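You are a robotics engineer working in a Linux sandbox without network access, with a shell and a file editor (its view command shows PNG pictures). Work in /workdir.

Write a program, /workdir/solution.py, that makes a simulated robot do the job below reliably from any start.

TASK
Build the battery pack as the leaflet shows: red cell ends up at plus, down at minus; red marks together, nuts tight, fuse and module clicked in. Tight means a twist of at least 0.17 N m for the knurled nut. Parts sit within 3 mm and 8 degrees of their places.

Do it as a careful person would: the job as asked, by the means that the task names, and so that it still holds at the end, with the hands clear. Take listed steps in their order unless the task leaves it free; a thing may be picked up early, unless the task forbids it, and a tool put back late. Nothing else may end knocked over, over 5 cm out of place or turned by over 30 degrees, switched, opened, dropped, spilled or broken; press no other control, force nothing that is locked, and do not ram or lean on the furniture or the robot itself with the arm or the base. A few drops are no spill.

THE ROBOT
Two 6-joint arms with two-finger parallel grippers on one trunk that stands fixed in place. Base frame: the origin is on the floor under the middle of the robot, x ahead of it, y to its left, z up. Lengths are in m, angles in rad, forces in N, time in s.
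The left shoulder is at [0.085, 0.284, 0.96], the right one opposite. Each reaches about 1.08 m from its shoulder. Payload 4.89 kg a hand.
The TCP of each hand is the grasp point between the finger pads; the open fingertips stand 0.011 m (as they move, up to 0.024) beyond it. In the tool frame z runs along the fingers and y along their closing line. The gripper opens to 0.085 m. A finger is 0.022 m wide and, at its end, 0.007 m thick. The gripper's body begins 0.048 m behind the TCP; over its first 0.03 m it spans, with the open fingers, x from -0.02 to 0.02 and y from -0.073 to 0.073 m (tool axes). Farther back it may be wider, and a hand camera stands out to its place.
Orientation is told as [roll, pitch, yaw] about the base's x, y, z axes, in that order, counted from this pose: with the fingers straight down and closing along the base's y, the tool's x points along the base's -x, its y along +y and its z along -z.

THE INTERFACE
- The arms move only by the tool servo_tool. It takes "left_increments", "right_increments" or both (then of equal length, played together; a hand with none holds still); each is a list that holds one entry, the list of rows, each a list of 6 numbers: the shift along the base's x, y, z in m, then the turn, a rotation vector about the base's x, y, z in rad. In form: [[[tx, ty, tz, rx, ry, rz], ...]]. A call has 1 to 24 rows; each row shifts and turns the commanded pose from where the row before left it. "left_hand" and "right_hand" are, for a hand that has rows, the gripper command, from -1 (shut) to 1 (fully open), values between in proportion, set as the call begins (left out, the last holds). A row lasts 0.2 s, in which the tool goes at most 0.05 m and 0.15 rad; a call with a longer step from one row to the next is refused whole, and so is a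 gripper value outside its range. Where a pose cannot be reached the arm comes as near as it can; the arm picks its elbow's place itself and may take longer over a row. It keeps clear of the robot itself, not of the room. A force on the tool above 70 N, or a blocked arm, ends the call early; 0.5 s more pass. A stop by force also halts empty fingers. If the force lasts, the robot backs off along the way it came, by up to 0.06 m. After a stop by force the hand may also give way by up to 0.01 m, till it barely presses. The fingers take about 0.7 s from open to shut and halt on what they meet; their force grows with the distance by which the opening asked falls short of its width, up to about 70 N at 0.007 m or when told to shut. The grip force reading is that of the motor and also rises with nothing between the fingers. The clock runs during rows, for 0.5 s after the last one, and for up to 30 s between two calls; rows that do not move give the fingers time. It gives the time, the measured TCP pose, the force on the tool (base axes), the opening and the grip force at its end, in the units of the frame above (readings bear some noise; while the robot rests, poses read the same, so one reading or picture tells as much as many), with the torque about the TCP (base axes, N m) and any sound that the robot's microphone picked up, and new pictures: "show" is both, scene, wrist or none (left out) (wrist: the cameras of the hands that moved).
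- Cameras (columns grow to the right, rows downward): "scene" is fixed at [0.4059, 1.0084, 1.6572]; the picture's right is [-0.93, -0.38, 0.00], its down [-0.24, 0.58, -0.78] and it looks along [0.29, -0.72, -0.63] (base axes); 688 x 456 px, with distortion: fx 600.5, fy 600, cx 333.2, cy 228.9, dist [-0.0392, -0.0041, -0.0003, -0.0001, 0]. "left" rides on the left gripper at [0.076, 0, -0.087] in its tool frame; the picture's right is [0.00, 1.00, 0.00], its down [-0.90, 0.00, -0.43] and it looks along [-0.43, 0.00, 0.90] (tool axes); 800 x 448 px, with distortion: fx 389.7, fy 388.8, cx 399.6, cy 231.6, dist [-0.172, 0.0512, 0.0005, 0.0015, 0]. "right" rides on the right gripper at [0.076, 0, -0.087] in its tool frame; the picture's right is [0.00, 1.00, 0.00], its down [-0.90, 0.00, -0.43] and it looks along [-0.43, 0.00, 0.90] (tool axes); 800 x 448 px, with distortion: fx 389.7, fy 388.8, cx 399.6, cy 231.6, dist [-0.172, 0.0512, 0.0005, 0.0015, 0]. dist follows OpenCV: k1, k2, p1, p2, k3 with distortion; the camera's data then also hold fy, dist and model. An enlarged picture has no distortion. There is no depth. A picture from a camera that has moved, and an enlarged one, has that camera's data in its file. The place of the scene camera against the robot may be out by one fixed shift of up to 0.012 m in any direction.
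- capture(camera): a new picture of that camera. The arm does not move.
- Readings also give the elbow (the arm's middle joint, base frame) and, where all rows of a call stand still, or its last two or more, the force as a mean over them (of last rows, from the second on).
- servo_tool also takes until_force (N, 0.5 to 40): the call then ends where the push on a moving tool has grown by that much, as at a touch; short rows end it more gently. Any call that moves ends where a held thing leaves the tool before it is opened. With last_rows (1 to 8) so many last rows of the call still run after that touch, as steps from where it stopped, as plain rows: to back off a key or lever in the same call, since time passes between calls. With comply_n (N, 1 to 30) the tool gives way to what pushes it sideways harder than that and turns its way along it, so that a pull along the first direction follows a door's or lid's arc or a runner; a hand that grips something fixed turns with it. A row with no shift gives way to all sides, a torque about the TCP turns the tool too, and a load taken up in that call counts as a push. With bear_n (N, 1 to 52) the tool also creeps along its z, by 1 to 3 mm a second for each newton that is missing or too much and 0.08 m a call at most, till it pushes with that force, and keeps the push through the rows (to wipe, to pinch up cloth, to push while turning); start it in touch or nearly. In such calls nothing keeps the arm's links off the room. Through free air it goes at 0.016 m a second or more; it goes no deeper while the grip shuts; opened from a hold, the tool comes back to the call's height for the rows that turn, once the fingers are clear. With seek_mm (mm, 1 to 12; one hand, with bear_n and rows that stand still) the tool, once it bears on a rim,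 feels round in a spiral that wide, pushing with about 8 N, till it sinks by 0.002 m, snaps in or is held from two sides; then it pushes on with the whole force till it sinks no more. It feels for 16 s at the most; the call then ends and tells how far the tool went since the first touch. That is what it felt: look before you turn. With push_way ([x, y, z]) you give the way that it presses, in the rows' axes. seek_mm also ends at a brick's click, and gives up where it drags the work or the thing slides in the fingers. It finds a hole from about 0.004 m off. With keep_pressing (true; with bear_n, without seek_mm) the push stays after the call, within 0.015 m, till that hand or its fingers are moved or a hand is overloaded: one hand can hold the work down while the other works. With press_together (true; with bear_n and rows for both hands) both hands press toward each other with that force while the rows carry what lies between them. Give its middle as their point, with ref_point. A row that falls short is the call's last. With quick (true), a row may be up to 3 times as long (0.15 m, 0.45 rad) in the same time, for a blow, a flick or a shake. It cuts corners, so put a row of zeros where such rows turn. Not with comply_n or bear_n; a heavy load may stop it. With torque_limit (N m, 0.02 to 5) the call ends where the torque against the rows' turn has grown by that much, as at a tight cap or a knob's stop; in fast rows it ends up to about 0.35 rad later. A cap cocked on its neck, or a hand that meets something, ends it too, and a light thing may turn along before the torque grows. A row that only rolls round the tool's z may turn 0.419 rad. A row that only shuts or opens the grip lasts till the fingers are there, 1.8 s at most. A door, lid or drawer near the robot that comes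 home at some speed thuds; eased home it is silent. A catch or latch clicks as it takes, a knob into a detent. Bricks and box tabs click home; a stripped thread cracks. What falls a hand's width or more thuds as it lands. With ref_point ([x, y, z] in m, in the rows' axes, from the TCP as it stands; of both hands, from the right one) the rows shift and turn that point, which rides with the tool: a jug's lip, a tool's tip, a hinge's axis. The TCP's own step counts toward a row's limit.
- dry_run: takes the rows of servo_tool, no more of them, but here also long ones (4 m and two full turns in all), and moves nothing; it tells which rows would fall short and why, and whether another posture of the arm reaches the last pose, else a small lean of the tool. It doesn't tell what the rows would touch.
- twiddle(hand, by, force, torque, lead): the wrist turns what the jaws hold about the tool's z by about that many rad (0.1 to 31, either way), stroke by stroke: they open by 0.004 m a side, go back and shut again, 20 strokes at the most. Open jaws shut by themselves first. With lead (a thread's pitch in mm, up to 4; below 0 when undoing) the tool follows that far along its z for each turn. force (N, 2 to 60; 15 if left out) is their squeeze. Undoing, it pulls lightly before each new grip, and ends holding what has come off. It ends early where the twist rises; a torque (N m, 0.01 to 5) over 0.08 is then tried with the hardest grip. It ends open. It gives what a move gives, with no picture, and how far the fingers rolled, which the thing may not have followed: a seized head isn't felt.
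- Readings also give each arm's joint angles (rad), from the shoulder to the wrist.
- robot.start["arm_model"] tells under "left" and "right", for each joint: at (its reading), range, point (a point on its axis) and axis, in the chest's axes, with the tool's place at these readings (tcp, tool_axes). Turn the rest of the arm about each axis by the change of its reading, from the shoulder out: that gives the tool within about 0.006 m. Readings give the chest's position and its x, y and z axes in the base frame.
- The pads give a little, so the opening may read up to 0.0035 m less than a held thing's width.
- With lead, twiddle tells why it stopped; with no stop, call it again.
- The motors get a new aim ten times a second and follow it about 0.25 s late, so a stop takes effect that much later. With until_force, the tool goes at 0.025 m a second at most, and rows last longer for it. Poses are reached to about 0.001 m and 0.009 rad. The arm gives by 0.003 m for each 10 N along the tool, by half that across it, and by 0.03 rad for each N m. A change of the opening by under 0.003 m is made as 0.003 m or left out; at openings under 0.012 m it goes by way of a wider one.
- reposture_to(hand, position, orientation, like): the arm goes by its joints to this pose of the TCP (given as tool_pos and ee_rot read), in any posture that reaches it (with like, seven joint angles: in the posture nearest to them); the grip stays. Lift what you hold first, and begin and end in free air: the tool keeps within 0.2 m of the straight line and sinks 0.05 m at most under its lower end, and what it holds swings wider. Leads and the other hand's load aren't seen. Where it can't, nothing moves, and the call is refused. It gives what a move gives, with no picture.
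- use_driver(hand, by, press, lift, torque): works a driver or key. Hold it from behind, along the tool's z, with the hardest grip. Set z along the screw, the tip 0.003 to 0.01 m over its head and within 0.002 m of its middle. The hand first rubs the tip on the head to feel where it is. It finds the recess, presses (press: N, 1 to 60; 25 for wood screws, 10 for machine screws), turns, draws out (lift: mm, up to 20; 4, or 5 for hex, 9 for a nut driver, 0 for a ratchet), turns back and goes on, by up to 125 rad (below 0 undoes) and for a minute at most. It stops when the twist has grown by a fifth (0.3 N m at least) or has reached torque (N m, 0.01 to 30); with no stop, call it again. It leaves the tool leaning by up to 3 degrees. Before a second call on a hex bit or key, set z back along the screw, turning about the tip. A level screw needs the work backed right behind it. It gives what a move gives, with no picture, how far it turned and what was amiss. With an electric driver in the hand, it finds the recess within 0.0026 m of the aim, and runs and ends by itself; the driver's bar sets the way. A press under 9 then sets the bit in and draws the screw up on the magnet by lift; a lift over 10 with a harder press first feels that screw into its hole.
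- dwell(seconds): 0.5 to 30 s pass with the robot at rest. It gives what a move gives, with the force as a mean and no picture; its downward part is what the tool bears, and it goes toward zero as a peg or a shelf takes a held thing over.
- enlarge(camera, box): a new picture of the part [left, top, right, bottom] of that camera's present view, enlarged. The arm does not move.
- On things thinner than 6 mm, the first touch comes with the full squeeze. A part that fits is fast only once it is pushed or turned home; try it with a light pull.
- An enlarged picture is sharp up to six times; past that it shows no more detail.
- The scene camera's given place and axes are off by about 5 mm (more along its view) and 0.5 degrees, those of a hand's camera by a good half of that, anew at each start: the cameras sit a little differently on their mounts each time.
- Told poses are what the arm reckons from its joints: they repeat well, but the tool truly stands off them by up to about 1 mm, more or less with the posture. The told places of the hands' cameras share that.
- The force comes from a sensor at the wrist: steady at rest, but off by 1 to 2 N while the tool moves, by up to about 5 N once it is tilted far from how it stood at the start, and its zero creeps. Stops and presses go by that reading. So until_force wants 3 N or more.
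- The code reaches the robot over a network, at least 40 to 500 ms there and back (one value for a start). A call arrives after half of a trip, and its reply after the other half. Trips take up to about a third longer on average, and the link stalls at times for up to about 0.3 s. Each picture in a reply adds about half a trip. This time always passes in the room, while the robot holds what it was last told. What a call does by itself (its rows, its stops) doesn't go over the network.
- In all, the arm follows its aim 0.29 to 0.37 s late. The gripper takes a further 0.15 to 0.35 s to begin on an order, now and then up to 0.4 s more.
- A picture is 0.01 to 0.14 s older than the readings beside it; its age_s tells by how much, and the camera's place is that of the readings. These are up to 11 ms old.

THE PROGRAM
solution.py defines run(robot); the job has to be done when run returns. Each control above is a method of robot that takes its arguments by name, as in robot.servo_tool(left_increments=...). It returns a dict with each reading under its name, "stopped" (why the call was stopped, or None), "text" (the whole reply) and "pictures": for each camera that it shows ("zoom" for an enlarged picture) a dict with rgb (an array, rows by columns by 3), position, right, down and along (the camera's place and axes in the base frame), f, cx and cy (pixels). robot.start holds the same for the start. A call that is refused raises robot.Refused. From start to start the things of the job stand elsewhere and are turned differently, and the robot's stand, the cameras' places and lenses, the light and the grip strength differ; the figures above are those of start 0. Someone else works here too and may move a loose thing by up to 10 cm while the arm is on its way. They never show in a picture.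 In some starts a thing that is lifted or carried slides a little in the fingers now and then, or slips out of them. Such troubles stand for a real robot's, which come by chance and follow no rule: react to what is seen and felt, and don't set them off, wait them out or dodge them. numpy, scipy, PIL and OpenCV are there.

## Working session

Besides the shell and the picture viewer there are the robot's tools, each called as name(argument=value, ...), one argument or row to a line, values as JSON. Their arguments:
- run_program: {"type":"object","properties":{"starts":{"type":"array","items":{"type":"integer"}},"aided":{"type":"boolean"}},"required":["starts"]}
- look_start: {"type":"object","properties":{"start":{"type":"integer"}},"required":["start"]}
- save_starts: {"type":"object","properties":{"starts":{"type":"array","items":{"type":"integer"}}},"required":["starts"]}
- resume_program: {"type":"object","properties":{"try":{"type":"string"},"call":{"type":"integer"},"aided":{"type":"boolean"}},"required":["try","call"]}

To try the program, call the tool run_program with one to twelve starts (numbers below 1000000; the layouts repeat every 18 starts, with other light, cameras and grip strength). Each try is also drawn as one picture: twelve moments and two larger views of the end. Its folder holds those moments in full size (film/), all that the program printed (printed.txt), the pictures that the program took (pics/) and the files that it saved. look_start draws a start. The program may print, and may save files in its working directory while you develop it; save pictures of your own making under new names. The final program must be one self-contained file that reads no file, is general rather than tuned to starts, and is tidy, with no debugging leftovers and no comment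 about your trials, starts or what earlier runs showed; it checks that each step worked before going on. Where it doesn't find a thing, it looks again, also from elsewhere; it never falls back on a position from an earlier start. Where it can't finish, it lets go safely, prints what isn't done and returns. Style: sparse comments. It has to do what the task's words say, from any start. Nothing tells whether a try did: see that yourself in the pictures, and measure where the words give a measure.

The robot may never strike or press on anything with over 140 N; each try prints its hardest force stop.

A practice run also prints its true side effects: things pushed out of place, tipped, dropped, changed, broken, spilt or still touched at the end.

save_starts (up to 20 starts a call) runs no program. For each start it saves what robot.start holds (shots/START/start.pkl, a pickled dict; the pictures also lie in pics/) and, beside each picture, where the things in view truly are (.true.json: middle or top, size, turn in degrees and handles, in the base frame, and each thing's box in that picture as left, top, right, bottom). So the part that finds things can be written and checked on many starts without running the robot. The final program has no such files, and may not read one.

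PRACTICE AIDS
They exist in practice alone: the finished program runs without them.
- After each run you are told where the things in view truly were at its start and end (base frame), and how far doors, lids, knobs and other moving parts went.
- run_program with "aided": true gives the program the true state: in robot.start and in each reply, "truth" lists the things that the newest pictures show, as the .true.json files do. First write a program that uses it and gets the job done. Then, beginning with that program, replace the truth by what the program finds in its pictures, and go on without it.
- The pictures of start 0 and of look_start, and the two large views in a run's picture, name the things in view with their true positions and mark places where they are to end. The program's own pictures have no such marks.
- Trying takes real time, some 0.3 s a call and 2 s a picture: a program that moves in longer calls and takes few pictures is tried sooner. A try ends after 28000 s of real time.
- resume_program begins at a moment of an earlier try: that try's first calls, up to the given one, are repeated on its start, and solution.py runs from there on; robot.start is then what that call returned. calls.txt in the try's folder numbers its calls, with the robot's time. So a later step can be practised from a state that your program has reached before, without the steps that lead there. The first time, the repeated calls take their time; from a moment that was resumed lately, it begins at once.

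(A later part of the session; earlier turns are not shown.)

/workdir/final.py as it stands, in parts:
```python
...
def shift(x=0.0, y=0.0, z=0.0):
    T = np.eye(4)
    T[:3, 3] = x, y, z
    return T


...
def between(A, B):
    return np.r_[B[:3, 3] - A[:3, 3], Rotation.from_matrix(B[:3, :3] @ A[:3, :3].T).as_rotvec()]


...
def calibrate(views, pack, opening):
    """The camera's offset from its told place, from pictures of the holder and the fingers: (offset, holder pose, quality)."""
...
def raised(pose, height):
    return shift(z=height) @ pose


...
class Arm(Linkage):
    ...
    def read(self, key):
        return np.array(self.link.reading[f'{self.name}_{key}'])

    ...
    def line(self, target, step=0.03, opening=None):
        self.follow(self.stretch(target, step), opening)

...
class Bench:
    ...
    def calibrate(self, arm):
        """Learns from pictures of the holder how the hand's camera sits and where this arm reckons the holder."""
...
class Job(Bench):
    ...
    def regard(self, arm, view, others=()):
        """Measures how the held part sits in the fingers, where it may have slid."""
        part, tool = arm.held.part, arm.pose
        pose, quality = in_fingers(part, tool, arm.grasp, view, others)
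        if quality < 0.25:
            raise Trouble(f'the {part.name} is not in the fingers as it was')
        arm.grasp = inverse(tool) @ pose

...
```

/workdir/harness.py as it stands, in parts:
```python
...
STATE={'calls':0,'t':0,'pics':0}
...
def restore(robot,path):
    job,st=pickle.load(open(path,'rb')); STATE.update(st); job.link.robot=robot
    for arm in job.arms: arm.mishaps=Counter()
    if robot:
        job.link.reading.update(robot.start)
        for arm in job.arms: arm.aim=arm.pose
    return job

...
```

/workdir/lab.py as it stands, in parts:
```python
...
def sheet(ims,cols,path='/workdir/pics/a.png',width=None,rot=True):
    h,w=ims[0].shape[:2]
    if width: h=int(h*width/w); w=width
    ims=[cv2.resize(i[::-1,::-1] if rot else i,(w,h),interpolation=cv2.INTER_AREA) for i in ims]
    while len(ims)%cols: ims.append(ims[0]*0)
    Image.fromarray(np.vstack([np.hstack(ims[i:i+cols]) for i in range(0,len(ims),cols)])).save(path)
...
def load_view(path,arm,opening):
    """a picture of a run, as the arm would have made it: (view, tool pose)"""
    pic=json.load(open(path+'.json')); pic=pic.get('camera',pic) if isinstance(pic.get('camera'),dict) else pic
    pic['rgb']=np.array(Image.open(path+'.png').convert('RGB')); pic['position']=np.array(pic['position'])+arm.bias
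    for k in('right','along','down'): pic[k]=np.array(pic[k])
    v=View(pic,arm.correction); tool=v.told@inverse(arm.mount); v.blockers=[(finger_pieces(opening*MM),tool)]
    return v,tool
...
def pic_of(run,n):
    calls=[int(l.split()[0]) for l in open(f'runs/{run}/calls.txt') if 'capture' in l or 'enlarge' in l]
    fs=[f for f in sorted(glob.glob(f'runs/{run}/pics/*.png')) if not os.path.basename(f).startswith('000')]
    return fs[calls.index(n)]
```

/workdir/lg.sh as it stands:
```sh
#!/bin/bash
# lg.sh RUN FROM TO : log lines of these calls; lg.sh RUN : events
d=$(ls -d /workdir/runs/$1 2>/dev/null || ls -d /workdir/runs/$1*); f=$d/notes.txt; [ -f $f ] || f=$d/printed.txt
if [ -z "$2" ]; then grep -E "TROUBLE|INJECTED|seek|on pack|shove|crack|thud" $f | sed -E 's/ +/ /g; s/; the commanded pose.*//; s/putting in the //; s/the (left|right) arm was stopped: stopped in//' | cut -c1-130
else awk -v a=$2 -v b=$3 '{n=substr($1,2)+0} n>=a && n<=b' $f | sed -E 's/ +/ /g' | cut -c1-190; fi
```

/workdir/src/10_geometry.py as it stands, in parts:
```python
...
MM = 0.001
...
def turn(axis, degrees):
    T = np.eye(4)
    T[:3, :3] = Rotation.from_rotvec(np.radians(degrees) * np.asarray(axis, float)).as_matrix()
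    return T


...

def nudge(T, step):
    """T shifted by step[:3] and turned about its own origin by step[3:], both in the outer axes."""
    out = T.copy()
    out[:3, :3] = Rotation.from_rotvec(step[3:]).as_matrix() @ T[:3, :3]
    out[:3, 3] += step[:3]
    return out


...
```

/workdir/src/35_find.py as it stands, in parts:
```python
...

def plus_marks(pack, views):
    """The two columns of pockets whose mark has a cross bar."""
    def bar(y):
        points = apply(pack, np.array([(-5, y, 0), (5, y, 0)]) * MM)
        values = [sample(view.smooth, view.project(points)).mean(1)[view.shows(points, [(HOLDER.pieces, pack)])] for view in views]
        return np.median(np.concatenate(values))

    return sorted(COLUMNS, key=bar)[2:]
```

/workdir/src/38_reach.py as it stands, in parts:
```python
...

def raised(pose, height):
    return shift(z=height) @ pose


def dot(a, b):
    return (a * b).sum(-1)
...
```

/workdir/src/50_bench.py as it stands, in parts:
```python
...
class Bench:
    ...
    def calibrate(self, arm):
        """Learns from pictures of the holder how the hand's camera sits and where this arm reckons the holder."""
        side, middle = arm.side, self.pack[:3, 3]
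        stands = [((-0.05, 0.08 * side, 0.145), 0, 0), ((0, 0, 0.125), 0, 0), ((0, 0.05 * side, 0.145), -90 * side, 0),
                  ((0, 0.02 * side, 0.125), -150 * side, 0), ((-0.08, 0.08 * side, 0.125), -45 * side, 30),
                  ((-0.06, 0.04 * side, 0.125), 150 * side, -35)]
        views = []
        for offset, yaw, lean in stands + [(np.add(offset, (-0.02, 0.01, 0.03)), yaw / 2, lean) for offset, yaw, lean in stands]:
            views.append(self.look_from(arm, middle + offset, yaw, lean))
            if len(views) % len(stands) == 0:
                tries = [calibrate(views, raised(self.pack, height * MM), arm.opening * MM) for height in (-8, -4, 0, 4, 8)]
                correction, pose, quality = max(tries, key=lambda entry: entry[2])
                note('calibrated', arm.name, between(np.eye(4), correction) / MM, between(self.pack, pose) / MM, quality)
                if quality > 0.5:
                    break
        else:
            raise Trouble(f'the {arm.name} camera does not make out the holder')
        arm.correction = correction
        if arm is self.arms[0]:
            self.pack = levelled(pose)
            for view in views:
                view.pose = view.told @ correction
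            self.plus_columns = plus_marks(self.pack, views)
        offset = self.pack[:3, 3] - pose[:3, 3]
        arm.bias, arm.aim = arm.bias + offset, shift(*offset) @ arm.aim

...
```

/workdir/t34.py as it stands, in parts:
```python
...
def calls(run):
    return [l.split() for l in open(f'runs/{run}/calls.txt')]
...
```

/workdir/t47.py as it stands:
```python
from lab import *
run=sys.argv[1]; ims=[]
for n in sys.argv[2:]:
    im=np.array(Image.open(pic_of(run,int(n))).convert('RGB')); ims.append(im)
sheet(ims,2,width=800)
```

View /workdir/pics/a.png

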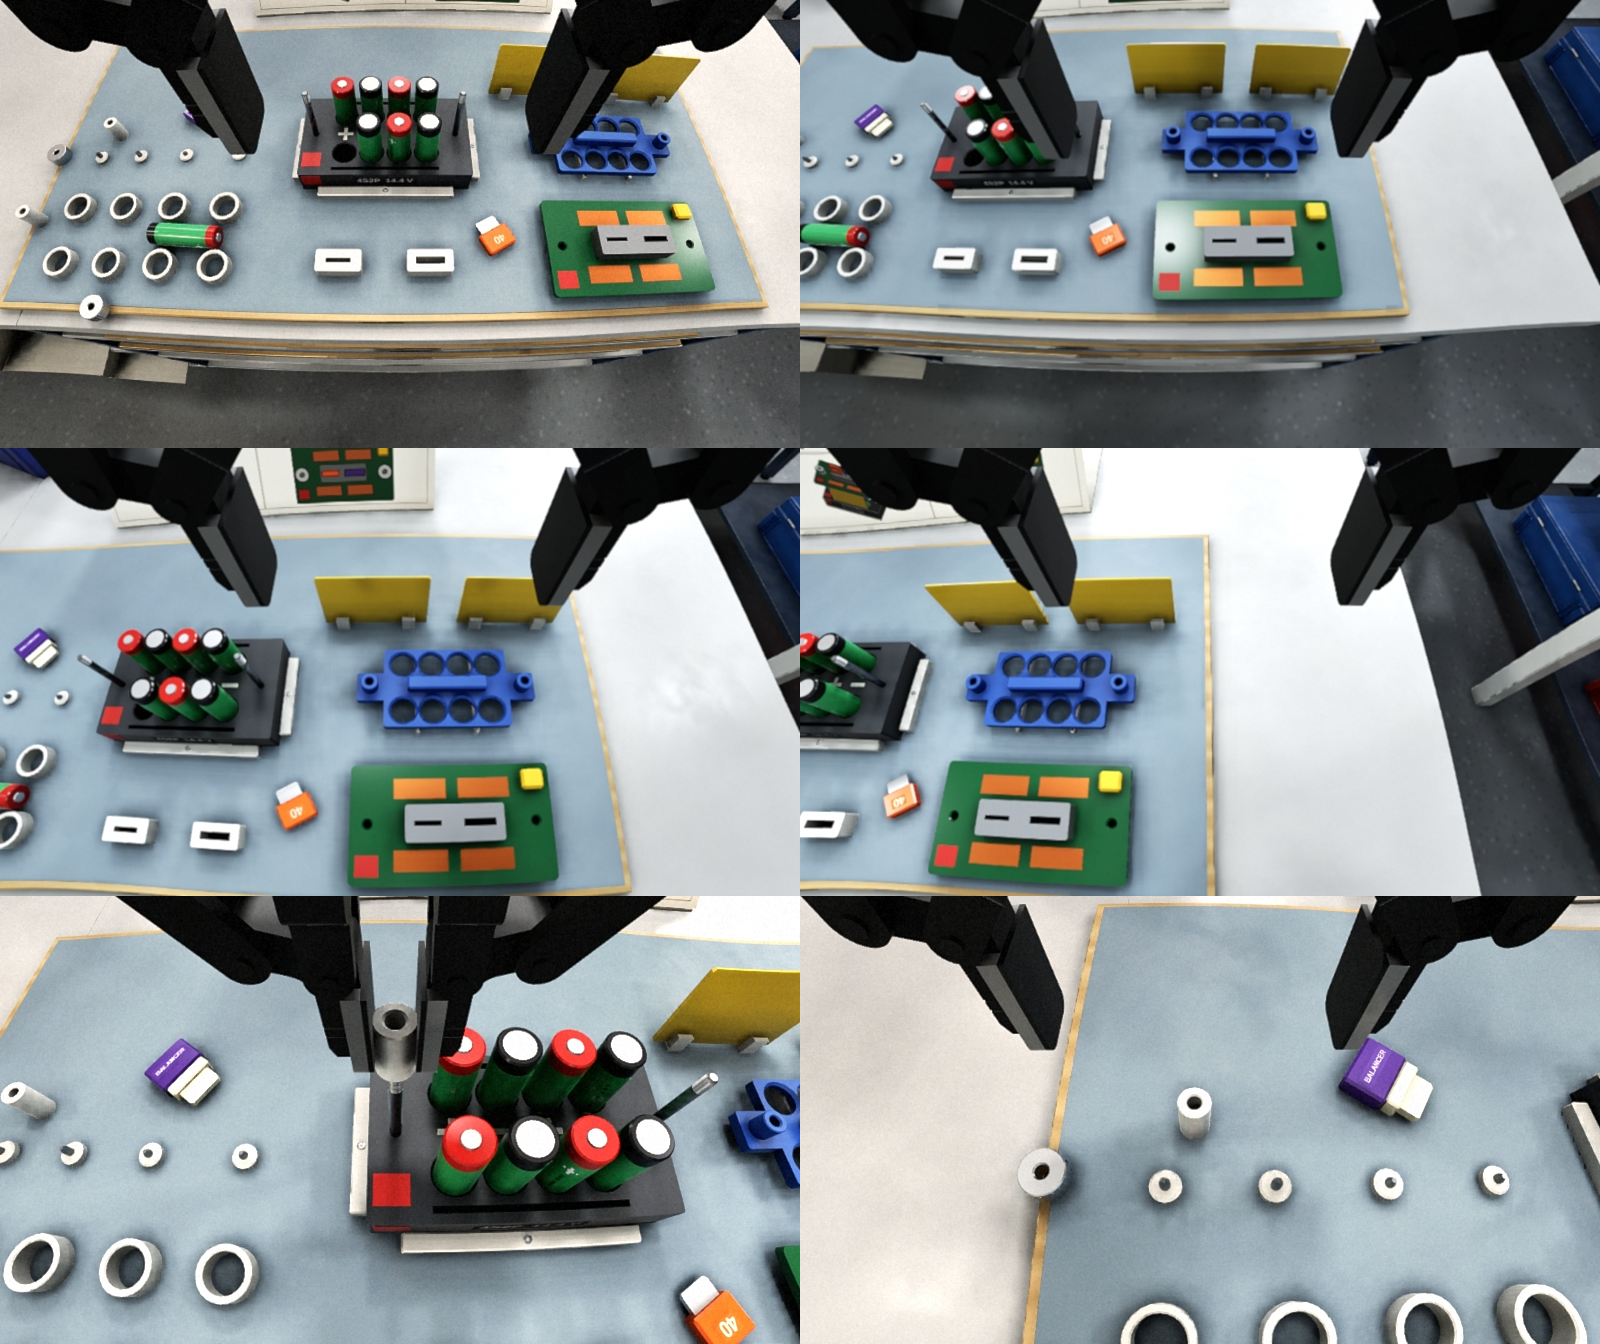

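```bash
cd /workdir && sed -i "s/fs=\[f for f in sorted(glob.glob(f'runs\/{run}\/pics\/\*.png'))/fs=[f for f in sorted(glob.glob(f'runs\/{run}\/pics\/*.png'),key=lambda f:int(os.path.basename(f).split('_')[0]))/" lab.py && tail -4 lab.py && python3 t47.py 028_start45 448 451 457 466 506 521
```

```text
def pic_of(run,n):
    calls=[int(l.split()[0]) for l in open(f'runs/{run}/calls.txt') if 'capture' in l or 'enlarge' in l]
    fs=[f for f in sorted(glob.glob(f'runs/{run}/pics/*.png'),key=lambda f:int(os.path.basename(f).split('_')[0])) if not os.path.basename(f).startswith('000')]
    return fs[calls.index(n)]
```

View /workdir/pics/a.png

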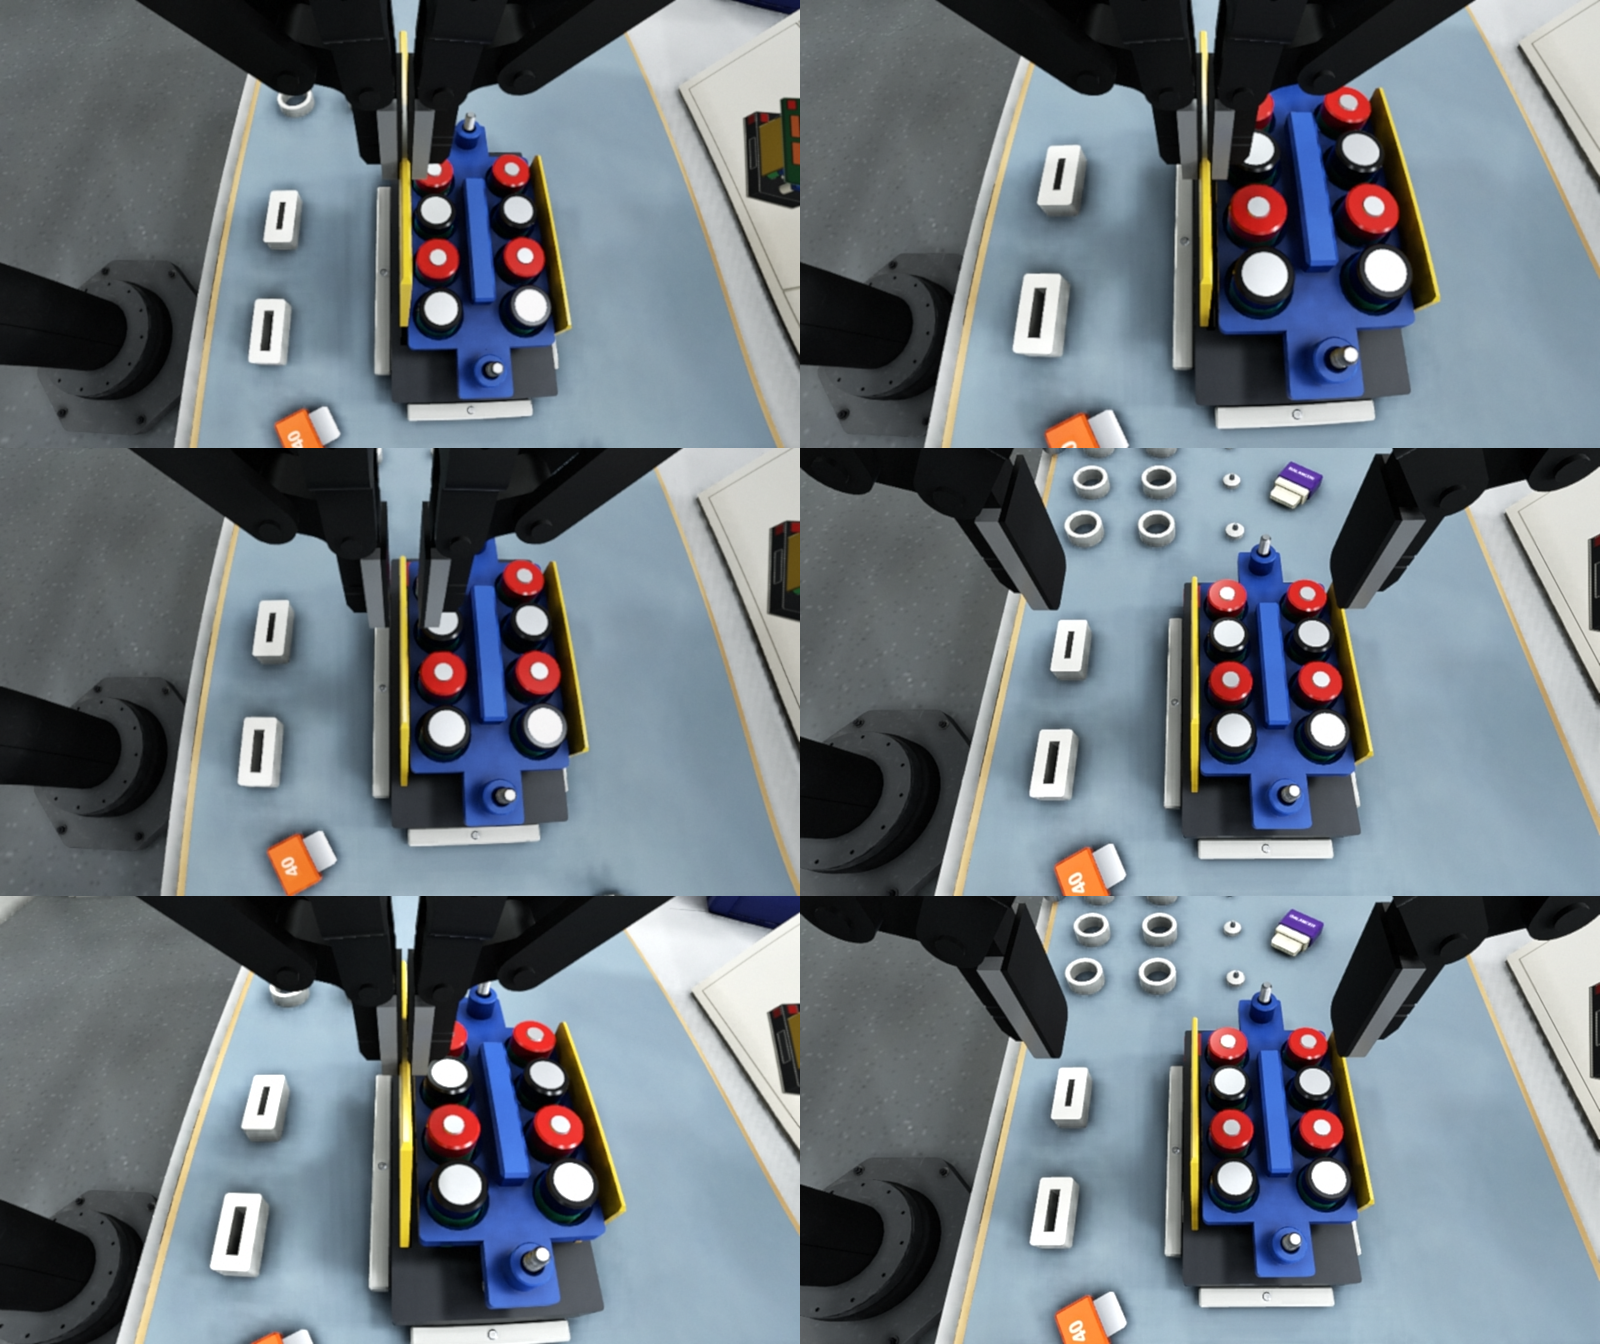

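```bash
cd /workdir && python3 - <<'E'
from lab import *
import sf
run='028_start45'; job=restore(None,f'runs/{run}/ck440.pkl'); ims=[]
for n,pose in ((653,None),(691,None)):
    f=pic_of(run,n); v,tool=load_view(f[:-4],job.arms['right' in f],85.2)
    ims.append(v.rgb[60:448,200:600])
f=pic_of(run,649); print(f); v,tool=load_view(f[:-4],job.arms['right' in f],85.2); ims.append(v.rgb[60:448,200:600])
sheet(ims,3,width=520)
E
./lg.sh 028_start45 727 1100 | sed -E 's/survey.*\(guard/survey (guard/; s/\(fuse.*//' | grep -v -E "spot|close |pack|seated" | cut -c1-150 | head -40
```

```text
runs/028_start45/pics/705_right.png
[727 1443s] survey (guard 0.7821,-0.3095,0.7556/100/-91) 
[727 1443s] shove 0.7821,-0.3095,0.7556/100/-91 right 0.7301,-0.3616,0.7759/180/-135 0.7442,-0.3475,0.7759/180/-135
[729 1460s] confirm guard 0.67 [ 0.3 0.9 0. -7.4 6.1 -3. ]
[732 1467s] shoved [-0.1 -0.2 0.6 -3.5 -0.7 -3.4] [-1.8 -2.4 1.8]
[756 1497s] survey (guard 0.7860,-0.3052,0.7572/101/-92) 
[756 1497s] plan guard at x -40 0.7860,-0.3052,0.7572/101/-92 6.95 ((right 0 77 0.60) (left 0 9 13.60)) False
[758 1510s] confirm guard 0.55 [ 0.2 0.2 -0.1 1.2 -1. -1. ]
[761 1516s] closed 62.40 1.6 [-1. -1.9 6.1]
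[761 1516s] TROUBLE putting in the guard at x -40 the fingers missed the guard
[794 1570s] survey (guard 0.7868,-0.3036,0.7565/79/88) 
[794 1570s] shove 0.7868,-0.3036,0.7565/79/88 right 0.7349,-0.3556,0.7759/180/-135 0.7491,-0.3414,0.7759/180/-135
[796 1584s] confirm guard 0.61 [-0.1 1. 0. -7.9 5. 3.2]
[799 1591s] shoved [ 0. -0.2 0.4 2.8 -0. -0.4] [-1.1 -1.2 1.1]
[829 1649s] survey ((plate 0.6686,-0.2603,0.7573/0/0) 
[857 1708s] survey ((plate 0.6686,-0.2603,0.7573/0/-0) 
[857 1708s] TROUBLE putting in the guard at x -40 no guard was found
[888 1758s] survey (guard 0.7903,-0.2997,0.7577/102/-93) 
[888 1758s] plan guard at x -40 0.7903,-0.2997,0.7577/102/-93 7.02 ((right 0 77 0.80) (left 0 9 13.60)) False
[890 1768s] confirm guard 0.57 [ 0.7 0.5 -0.1 3.3 4.8 -2.8]
[893 1774s] closed 62.40 1.8 [-0.3 -1.7 7.1]
[893 1774s] TROUBLE putting in the guard at x -40 the fingers missed the guard
[932 1852s] survey ((plate 0.6688,-0.2602,0.7573/0/-0) 
[954 1884s] survey (guard 0.7908,-0.3009,0.7571/102/-92) 
[954 1884s] shove 0.7908,-0.3009,0.7571/102/-92 right 0.7390,-0.3528,0.7759/180/-135 0.7531,-0.3386,0.7759/180/-135
[956 1909s] confirm guard 0.59 [-0.1 0.6 0. -3.8 4.8 3.9]
[959 1916s] shoved [ 0.1 -0.6 0.8 -3.5 -0.7 1.6] [-2. -1.4 2.8]
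[983 1948s] survey (guard 0.7937,-0.2974,0.7573/102/-92) 
[983 1948s] shove 0.7937,-0.2974,0.7573/102/-92 right 0.7418,-0.3494,0.7759/180/-135 0.7559,-0.3352,0.7759/180/-135
[985 1966s] confirm guard 0.61 [ 0.2 -0.4 -0.1 -6.4 4.7 -0.1]
[988 1973s] shoved [-0.9 -0. 0.3 -1.4 4.2 -1.4] [-2. -2.1 3.5]
[1012 2003s] survey (guard 0.7992,-0.2922,0.7549/108/-90) 
[1012 2003s] TROUBLE putting in the guard at x -40 the guard lies where no hand can take it
[1013 2024s] REAL {'servo_tool': [695, 1429, 2024], 'capture': [278, 181, 0], 'enlarge': [40, 24, 0]} cpu 416
```

View /workdir/pics/a.png

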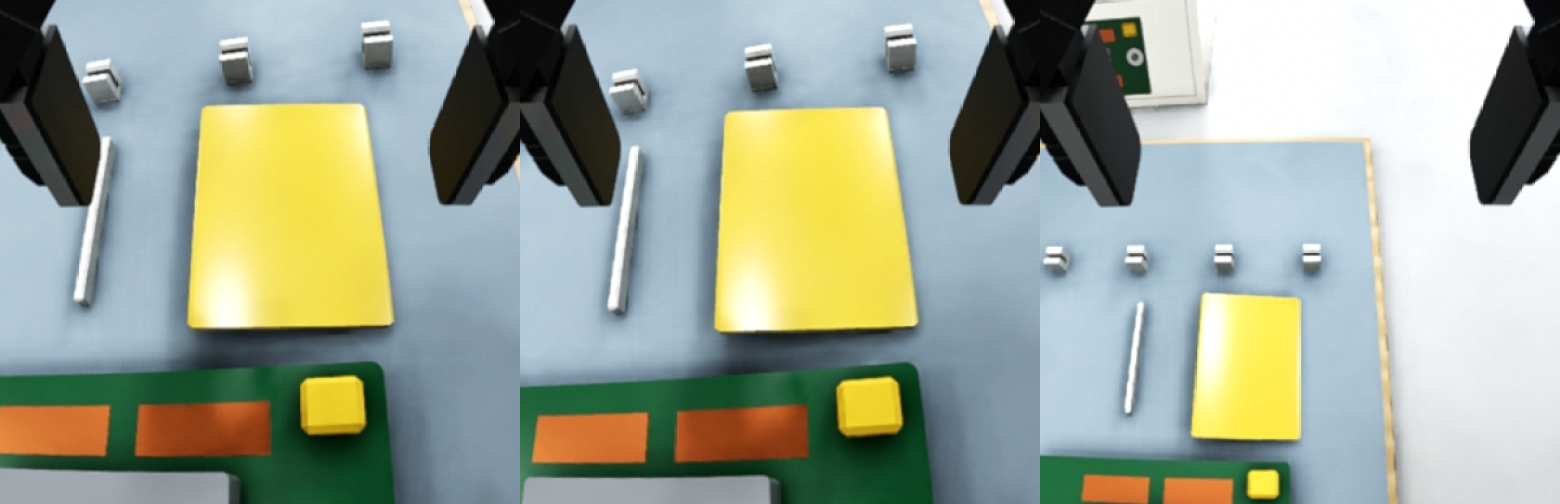

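```bash
cd /workdir && for d in runs/02[0-8]*; do l=$(cat $d/printed.txt | grep -E "^While" | grep -E "left the tool|not in the fingers" | sed -E 's/While putting in the ([a-z]+).*(left the tool|not in the fingers).*/\1:\2/; s/left the tool/L/; s/not in the fingers/N/' | tr '\n' ' '); echo -n "$(basename $d | sed 's/_start/-/') $l| "; done; echo; ./lg.sh 028_start61 30 200 | grep -v -E "spot|close |pack|survey" | cut -c1-150 | head -40
```

```text
020-4 guard:L nut:L | 021-16 | 022-17 contact:L nut:L nut:L | 022-5 | 022-6 | 023-18 | 023-21 cell:L | 023-24 | 023-35 | 024-19 | 024-20 | 024-25 | 024-26 | 024-28 | 024-29 cell:L | 024-30 | 024-31 | 024-32 | 024-33 | 024-34 | 024-39 | 025-30 | 026-30 | 027-37 | 027-38 | 027-43 cell:L | 027-48 | 027-57 | 028-44 | 028-45 cell:L cell:L | 028-46 | 028-51 | 028-61 cell:N cell:N cell:N module:L | 
[30 63s] calibrated right [ 2.1 0.6 0.1 3.7 4.2 -0.9] [ 1.3 -0.6 4.9 -0. 0. 4.4] 0.80
[30 63s] CHECKPOINT prepared
[56 136s] plan cell at x 22, y -39 0.7208,0.4347,0.7447/90/88 4.79 ((left 90 35 0.00) (right 15 27 0.00)) False
[59 148s] confirm cell 0.76 [ 0.6 0.6 0. -6.5 0.5 -11.2]
[61 153s] touched [ 0. 0.2 -0.4 3.4 -4. 1.6]
[63 156s] closed 20.70 35.4 [-0.3 0.4 0.2]
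[67 164s] handover 0.79 [-1.6 0.6 -0.7 32.9 -2.3 -1.2]
[70 172s] closed 20.70 36.3 [ 1.5 0.6 -0.7]
[75 182s] regard 0.77 [-1.1 -0.9 4.4 -0.1 17.4 0.1]
[79 188s] regard 0.78 [-0.1 0.4 -0.1 -0.7 -0.7 0.2]
[81 192s] aligned [-0. -0.4 0.3 -0. -7.3 1.9]
[82 194s] sunk 0.00 [ 0.3 0.5 0.2 -0.7 4.6 -2.4] [-0.9 -0.3 6.4] [-0.4 0.7 0.2]
[85 198s] seated 0.78 [-0. 0. 0.3 -2.8 -2.9 0. ]
[85 198s] CHECKPOINT cell at x 22, y -39
[85 198s] plan cell at x -22, y -39 0.6626,0.2621,0.7793/0/0 6.23 ((left 0 35 0.00) (right 90 0 0.00) (left 15 27 0.00)) False
[87 203s] confirm cell 0.80 [ 0.1 0.8 -0. -4.3 2.9 -0.6]
[90 210s] closed 21.10 36.1 [ 0.4 -0.3 0.5]
[95 224s] handover 0.46 [-1.9 0.2 0.7 -7.8 7.8 -7.5]
[98 231s] closed 20.70 35.8 [ 1.8 -1.4 0.2]
[103 245s] handover 0.24 [-0.1 -0.4 2.1 13.3 3.8 -5.1]
[103 245s] TROUBLE putting in the cell at x -22, y -39 the cell is not in the fingers as it was
[130 288s] plan cell at x -22, y -39 0.6558,0.1603,0.7794/0/0 6.23 ((left 0 35 0.00) (right 90 0 0.00) (left 15 27 0.00)) False
[132 317s] confirm cell 0.76 [ 0.9 0.8 -0. -3.1 3.7 -0.1]
[135 325s] closed 21.10 36.3 [ 0.4 -0.4 -0.1]
[139 334s] handover 0.47 [-1.6 -0.1 -0.5 -3. 8.1 -5.6]
[142 341s] closed 20.70 35.9 [-0.2 0.2 -0.3]
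[147 355s] handover 0.22 [ 0. -0. -0.1 6.5 -0.8 0.9]
[147 355s] TROUBLE putting in the cell at x -22, y -39 the cell is not in the fingers as it was
[174 398s] plan cell at x -22, y -39 0.9104,0.2129,0.7546/89/-135 4.91 ((left 90 35 0.00) (right 15 27 0.00)) False
[176 428s] confirm cell 0.88 [ 0.9 1.8 0. 5.4 -6.1 6.5]
[179 435s] closed 20.70 36.3 [0.7 0.3 1.5]
[183 445s] handover 0.88 [-2. 0.3 0.5 13.3 -3.2 -3.2]
[186 452s] closed 21.10 36.5 [ 3. -0.6 0.1]
[191 462s] regard 0.78 [-1.2 -0.6 4.2 0.4 17. 0. ]
[195 468s] regard 0.79 [-0.4 -0.1 0.1 -0.3 -3.4 -0.1]
[197 472s] aligned [-0.1 -0.4 -0.4 -3. 5.1 0.9]
[198 474s] sunk 0.00 [ 0.2 0.3 -0.2 3.2 -7.3 -1.2] [-1.1 -0.1 5.9] [-0.9 0.5 0. ]
```

```bash
cd /workdir && grep -h calibrated runs/02[4-8]*/notes.txt | sed -E 's/ +/ /g' | cut -d' ' -f4- | cut -c1-100 | paste - - | head -30; python3 - <<'E'
from lab import *
for d in sorted(glob.glob('runs/02[4-8]*')):
    c=sorted(glob.glob(d+'/ck*.pkl'),key=lambda f:int(f.split('ck')[-1][:-4]))
    if c:
        j=restore(None,c[0]); print(d[5:],j.pack[:3,3].round(4),(j.arms[1].bias/MM).round(1),end=' | ')
E
```

```text
left [ 0.1 0.5 0.5 -3.1 -2.7 0.6] [ 2.9 -1.6 -0.8 0. 0. -4.3] 0.71	right [-4.5 1.9 0.2 1.1 -3.9 0.5] [ 0.1 -0.6 0.7 0. -0. 3. ] 0.75
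left [-2.8 -2.4 -2.3 1.4 1.1 -1.1] [-6.3 0.6 5.9 0. -0. 5.3] 0.82	right [-2. -1.2 -2.6 -3.8 7.2 2.4] [ 0.2 0.5 -1.8 -0. -0. -3.1] 0.72
left [-1. -1.4 -0.4 -0.7 0.8 -4.3] [-1.5 -0.5 0.1 0. -0. 2.8] 0.79	right [-0.1 -1.2 -4.9 -3.5 3.8 4.2] [-0.6 1. 0.7 0. -0. -0.6] 0.80
left [-0.2 1.4 -3.8 -2.8 3. 2.6] [ 3. 0.5 -0.4 -0. 0. -4.6] 0.85	right [ 0.6 0. -3.1 -3. 2.3 -2. ] [-0.8 -1.5 -0.1 -0. 0. -3.2] 0.69
left [ 1.4 1.2 3.4 0.8 -2.2 0.5] [ 0.9 1.2 0.5 0. 0. -0.6] 0.75	right [ 2. 0.4 -5.3 1.1 1.9 -0.3] [ 1. -1.5 -1.4 -0. -0. -0.4] 0.76
left [0.8 2.6 0.3 1.1 0.9 1.7] [ 2.8 0.9 -0.9 0. 0. -3.6] 0.82	right [-1.2 -1. 1.7 2.7 -3.6 -2.7] [1.4 0.1 1. 0. 0. 2.4] 0.78
left [-0. 2.1 4.1 1.3 -0.4 1.3] [ 2.1 -0.6 -0.8 0. 0. -1.5] 0.78	right [ 0.5 1.3 -0.5 3.1 1. 3.5] [-1.1 -0.3 1.1 -0. 0. 1. ] 0.75
left [-0.4 1.9 -3.7 -1.5 2.7 0.3] [ 4.8 1.7 -0.7 0. 0. 1.8] 0.75	right [ 0.4 0.6 4.9 1.8 3.5 -2. ] [-1.3 -1.6 0.3 -0. 0. -0.6] 0.78
left [ 0.6 -2.5 -1.1 -5. 3.1 5. ] [ 2. 1.7 -1.1 0. 0. -5. ] 0.76	right [-0.7 0.1 -6.2 -1.5 4.4 0.7] [-1. -1.2 0.5 0. 0. -4.4] 0.79
left [ 1.5 -1.6 -0.2 -2.8 -4.2 -0.9] [-0.4 0.5 0.2 -0. 0. 1.5] 0.78	right [-0.7 -3.2 0.8 0.6 -4.7 0.7] [ 0.9 0.9 -0.4 0. 0. 3.8] 0.80
left [ 0.3 3.1 -3. 3.1 1.4 3.4] [ 0.3 0.3 4.2 0. 0. -3.5] 0.80	right [ 0.9 0.6 -2.9 -1.7 -4. -0.1] [ 0.8 -0.3 -0.3 -0. 0. 4.1] 0.66
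left [1.5 2.1 7.7 2.1 6.9 2. ] [ 0.3 3.3 0.6 0. 0. -0.5] 0.75	right [ 5.3 -1.3 -4.6 -0.7 4.4 -7.6] [ 0.5 -0.5 3.7 -0. -0. 11.9] 0.71
left [ 2. -0. 1.5 -0.1 4.5 3.2] [-0.3 3.8 -0.6 0. 0. -3.7] 0.87	right [-3.2 0.6 2.1 -2.7 -2.1 -2. ] [ 1.2 0.9 1.2 0. -0. -4.4] 0.81
left [-1.1 0.5 4. -5.4 4. 0.4] [ 2.9 2.6 0.3 -0. -0. 2.3] 0.87	right [ 0.5 -3.3 -1. 2.6 1.8 1.9] [-0.6 1. -1. 0. 0. 2.7] 0.81
left [-2.2 0.1 5.7 2.4 0.1 -1.1] [-1.2 -1.3 -0.6 0. 0. 1.1] 0.80	right [-1.8 1.2 2.2 1.4 -7.4 -0.3] [ 1.3 -1.5 -0.9 -0. 0. 3.1] 0.78
left [ 0.2 1.1 -0.8 -5.9 3.1 -5.3] [ 3.4 1.4 0.9 0. -0. 2.1] 0.76	right [-0. -0.2 1. 1. 1.2 4.3] [-0.4 1.1 -1.3 -0. -0. 3.4] 0.74
left [-2.3 -1. -0.9 -2.2 2.2 1.2] [ 0.6 -1. 0.3 0. 0. 0.4] 0.82	right [ 1.9 -1.5 0.8 -7.2 10.4 2. ] [-1. 1.7 -0.9 0. 0. -1. ] 0.76
left [ 2.9 -0.3 3.2 -3.8 0.5 -0.7] [ 1.6 3.3 -0.3 0. -0. 2.4] 0.86	right [-1.2 -0.4 0.6 -6.4 3.4 3. ] [ 0.2 1.1 -0.2 0. -0. 0.7] 0.79
left [-0.8 -1.2 0.9 -2.6 -2.8 0. ] [ 0.5 -2.1 -0.7 -0. -0. -4. ] 0.85	right [ 2.2 -0.4 -3. -3.2 -2.7 4.2] [ 0.6 0.3 -0.5 -0. -0. -1. ] 0.76
left [ 3.7 -0.7 -0.6 2.5 2.7 0.1] [-2.6 5.5 0.9 -0. 0. 1.6] 0.85	right [ 0.4 1.9 3.2 -7.4 -1.1 1.8] [-0.2 -1.5 -0.8 -0. -0. 0.7] 0.71
left [-2.5 -0.1 -5.4 -4.6 2.9 -3.4] [-3.1 -1.9 8.9 0. 0. 3.5] 0.85	right [ 1.4 -1.4 -2.8 0.8 0.5 -1.8] [ 0.2 1.4 1.9 0. -0. -0.9] 0.72
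left [ 2.8 -0.1 6.4 -1.1 -3.7 -0.9] [ 3.8 3.1 -5.6 0. 0.1 -4.8] 0.72	right [ 2.1 0.6 0.1 3.7 4.2 -0.9] [ 1.3 -0.6 4.9 -0. 0. 4.4] 0.80
024_start19 [ 0.7785 -0.0294  0.7772] [-0.1  0.6 -0.7] | 024_start20 [ 0.7808 -0.1295  0.7791] [-0.2 -0.5  1.8] | 024_start25 [0.8307 0.0204 0.7781] [ 0.6 -1.  -0.7] | 024_start26 [ 0.78   -0.029   0.7774] [0.8 1.5 0.1] | 024_start28 [ 0.779  -0.0298  0.7785] [-1.   1.5  1.4] | 024_start29 [ 0.7789 -0.0307  0.7772] [-1.4 -0.1 -1. ] | 024_start30 [ 0.7803 -0.0292  0.7773] [ 1.1  0.3 -1.1] | 024_start31 [0.8301 0.0707 0.7774] [ 1.3  1.6 -0.3] | 024_start32 [0.88   0.071  0.7769] [ 1.   1.2 -0.5] | 024_start33 [0.8295 0.0688 0.7784] [-0.9 -0.9  0.4] | 024_start34 [0.8791 0.0694 0.7772] [-0.8  0.3  0.3] | 024_start39 [0.8293 0.07   0.7788] [-0.5  0.5 -3.7] | 026_start30 [ 0.7803 -0.0292  0.7773] [ 1.1  0.3 -1.1] | 027_start37 [ 0.7805 -0.0305  0.7775] [-1.2 -0.9 -1.2] | 027_start38 [ 0.7803 -0.1302  0.7785] [ 0.6 -1.   1. ] | 027_start43 [0.8291 0.0196 0.7774] [-1.3  1.5  0.9] | 027_start48 [ 0.7813 -0.0303  0.7789] [ 0.4 -1.1  1.3] | 027_start57 [0.8309 0.0697 0.7783] [ 1.  -1.7  0.9] | 028_start44 [ 0.7806 -0.0299  0.7777] [-0.2 -1.1  0.2] | 028_start45 [ 0.7806 -0.0301  0.7774] [-0.6 -0.3  0.5] | 028_start46 [ 0.7791 -0.0297  0.779 ] [0.2 1.5 0.8] | 028_start51 [0.8304 0.0698 0.7769] [-0.2 -1.4 -1.9] | 028_start61 [0.828  0.0196 0.7724] [-1.3  0.6 -4.9] | 
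```

```bash
cd /workdir && cat > t48.py <<'E'
from lab import *
np.set_printoptions(precision=1,suppress=True,linewidth=200)
def cal_views(run):
    job=restore(None,sorted(glob.glob(f'runs/{run}/ck*.pkl'),key=lambda f:int(f.split('ck')[-1][:-4]))[0]); n=STATE['calls']
    caps=[int(l.split()[0]) for l in open(f'runs/{run}/calls.txt') if 'capture' in l and int(l.split()[0])<=n]
    fs=[pic_of(run,c) for c in caps]; out={}
    for arm in job.arms:
        a=copy.copy(arm); a.correction=np.eye(4); a.bias=np.zeros(3)
        out[arm.name]=[load_view(f[:-4],a,85.2)[0] for f in fs if arm.name in f][-6:]
    return job,out
if __name__=='__main__':
  for run in sys.argv[1:]:
    job,vs=cal_views(run); true=np.round(job.pack[:3,3]*100)/100; true[2]=.778; true=shift(*true)
    for name,views in vs.items():
        for h in (-8,-4,0,4,8):
            c,p,q=calibrate(views,raised(true,h*MM)@shift(-.002,-.002),.0852); print(run,name,h,between(np.eye(4),c)/MM,between(true,p)[:3]/MM,round(q,3))
E
python3 t48.py 028_start61 024_start39
```

```text
028_start61 left -8 [ 2.5  1.2  6.9  3.3 -2.5 -0.2] [-1.9 -0.5 -6. ] 0.768
028_start61 left -4 [ 1.8  3.   2.5 -0.9  3.2 -2.5] [-0.9 -0.1 -0.9] 0.871
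028_start61 left 0 [ 1.8  3.   2.5 -0.9  3.1 -2.5] [-0.9 -0.1 -0.9] 0.871
028_start61 left 4 [ 1.8  3.   2.5 -0.9  3.2 -2.5] [-0.9 -0.1 -0.9] 0.873
028_start61 left 8 [ 1.8  3.   2.5 -0.9  3.2 -2.5] [-0.9 -0.1 -0.9] 0.87
028_start61 right -8 [ 3.4  0.   0.9  2.9  0.9 -3.6] [-0.7 -1.  -1.5] 0.815
028_start61 right -4 [ 3.8  0.5  0.1  3.4 -0.7  0.1] [-0.7 -0.9 -0.7] 0.846
028_start61 right 0 [ 3.8  0.5  0.1  3.4 -0.7  0.1] [-0.7 -0.9 -0.7] 0.847
028_start61 right 4 [ 3.8  0.5  0.1  3.4 -0.7  0.1] [-0.7 -0.9 -0.7] 0.847
028_start61 right 8 [ 3.8  0.5  0.1  3.4 -0.7  0.2] [-0.7 -0.9 -0.7] 0.846Traceback (most recent call last):
  File "/workdir/t48.py", line 13, in <module>
    job,vs=cal_views(run); true=np.round(job.pack[:3,3]*100)/100; true[2]=.778; true=shift(*true)
           ~~~~~~~~~^^^^^
  File "/workdir/t48.py", line 5, in cal_views
    caps=[int(l.split()[0]) for l in open(f'runs/{run}/calls.txt') if 'capture' in l and int(l.split()[0])<=n]
                                     ~~~~^^^^^^^^^^^^^^^^^^^^^^^^^
FileNotFoundError: [Errno 2] No such file or directory: 'runs/024_start39/calls.txt'
```

```bash
cd /workdir && python3 - <<'E'
p='src/35_find.py'; s=open(p).read()
s=s.replace('''def plus_marks(''','''def best_calibration(views, pack, opening):
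    """Calibrates from several heights of the holder, and again from the best outcome while that improves."""
    best = np.eye(4), pack, -1.0
    while True:
        tries = [calibrate(views, raised(best[1], height * MM), opening) for height in (-8, -4, 0, 4, 8)]
        found = max(tries, key=lambda entry: entry[2])
        if found[2] < best[2] + 0.01:
            return max(found, best, key=lambda entry: entry[2])
        best = found


def plus_marks(''')
open(p,'w').write(s)
p='src/50_bench.py'; s=open(p).read()
s=s.replace('''                tries = [calibrate(views, raised(self.pack, height * MM), arm.opening * MM) for height in (-8, -4, 0, 4, 8)]
                correction, pose, quality = max(tries, key=lambda entry: entry[2])
''','''                correction, pose, quality = best_calibration(views, self.pack, arm.opening * MM)
''')
open(p,'w').write(s)
p='src/38_reach.py'; s=open(p).read()
blk='''def raised(pose, height):
    return shift(z=height) @ pose


'''
s=s.replace(blk,''); open(p,'w').write(s)
p='src/10_geometry.py'; s=open(p).read()
s=s.replace('def nudge(',blk+'def nudge('); open(p,'w').write(s)
E
cat > t49.py <<'E'
from t48 import *
rng=np.random.default_rng(int(sys.argv[1]))
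for run in sys.argv[2:]:
    job,vs=cal_views(run); true=np.round(job.pack[:3,3]*100)/100; true[2]=.778; true=shift(*true); line=[]
    for name,views in vs.items():
        for k in range(2):
            a=rng.uniform(0,6.28); t=time.time()
            c,p,q=best_calibration(views,true@shift(.008*np.cos(a),.008*np.sin(a))@turn(Z,rng.uniform(-1,1)),.0852); line.append(f'{between(true,p)[:3]/MM} {q:.2f}')
    print(run,*line,f'{time.time()-t:.0f}s',flush=True)
E
(python3 t49.py 1 028_start61 028_start44 028_start45 028_start46 028_start51 027_start37 027_start38 > /tmp/a.txt 2>&1 &  python3 t49.py 2 028_start61 027_start43 027_start48 027_start57 024_start29 024_start31 024_start32 024_start34 > /tmp/b.txt 2>&1; wait); cat /tmp/a.txt /tmp/b.txt
```

```text
Still running in the background as job /tmp/bash_jobs.1000/893f3f59e72f (pid 14914).
```

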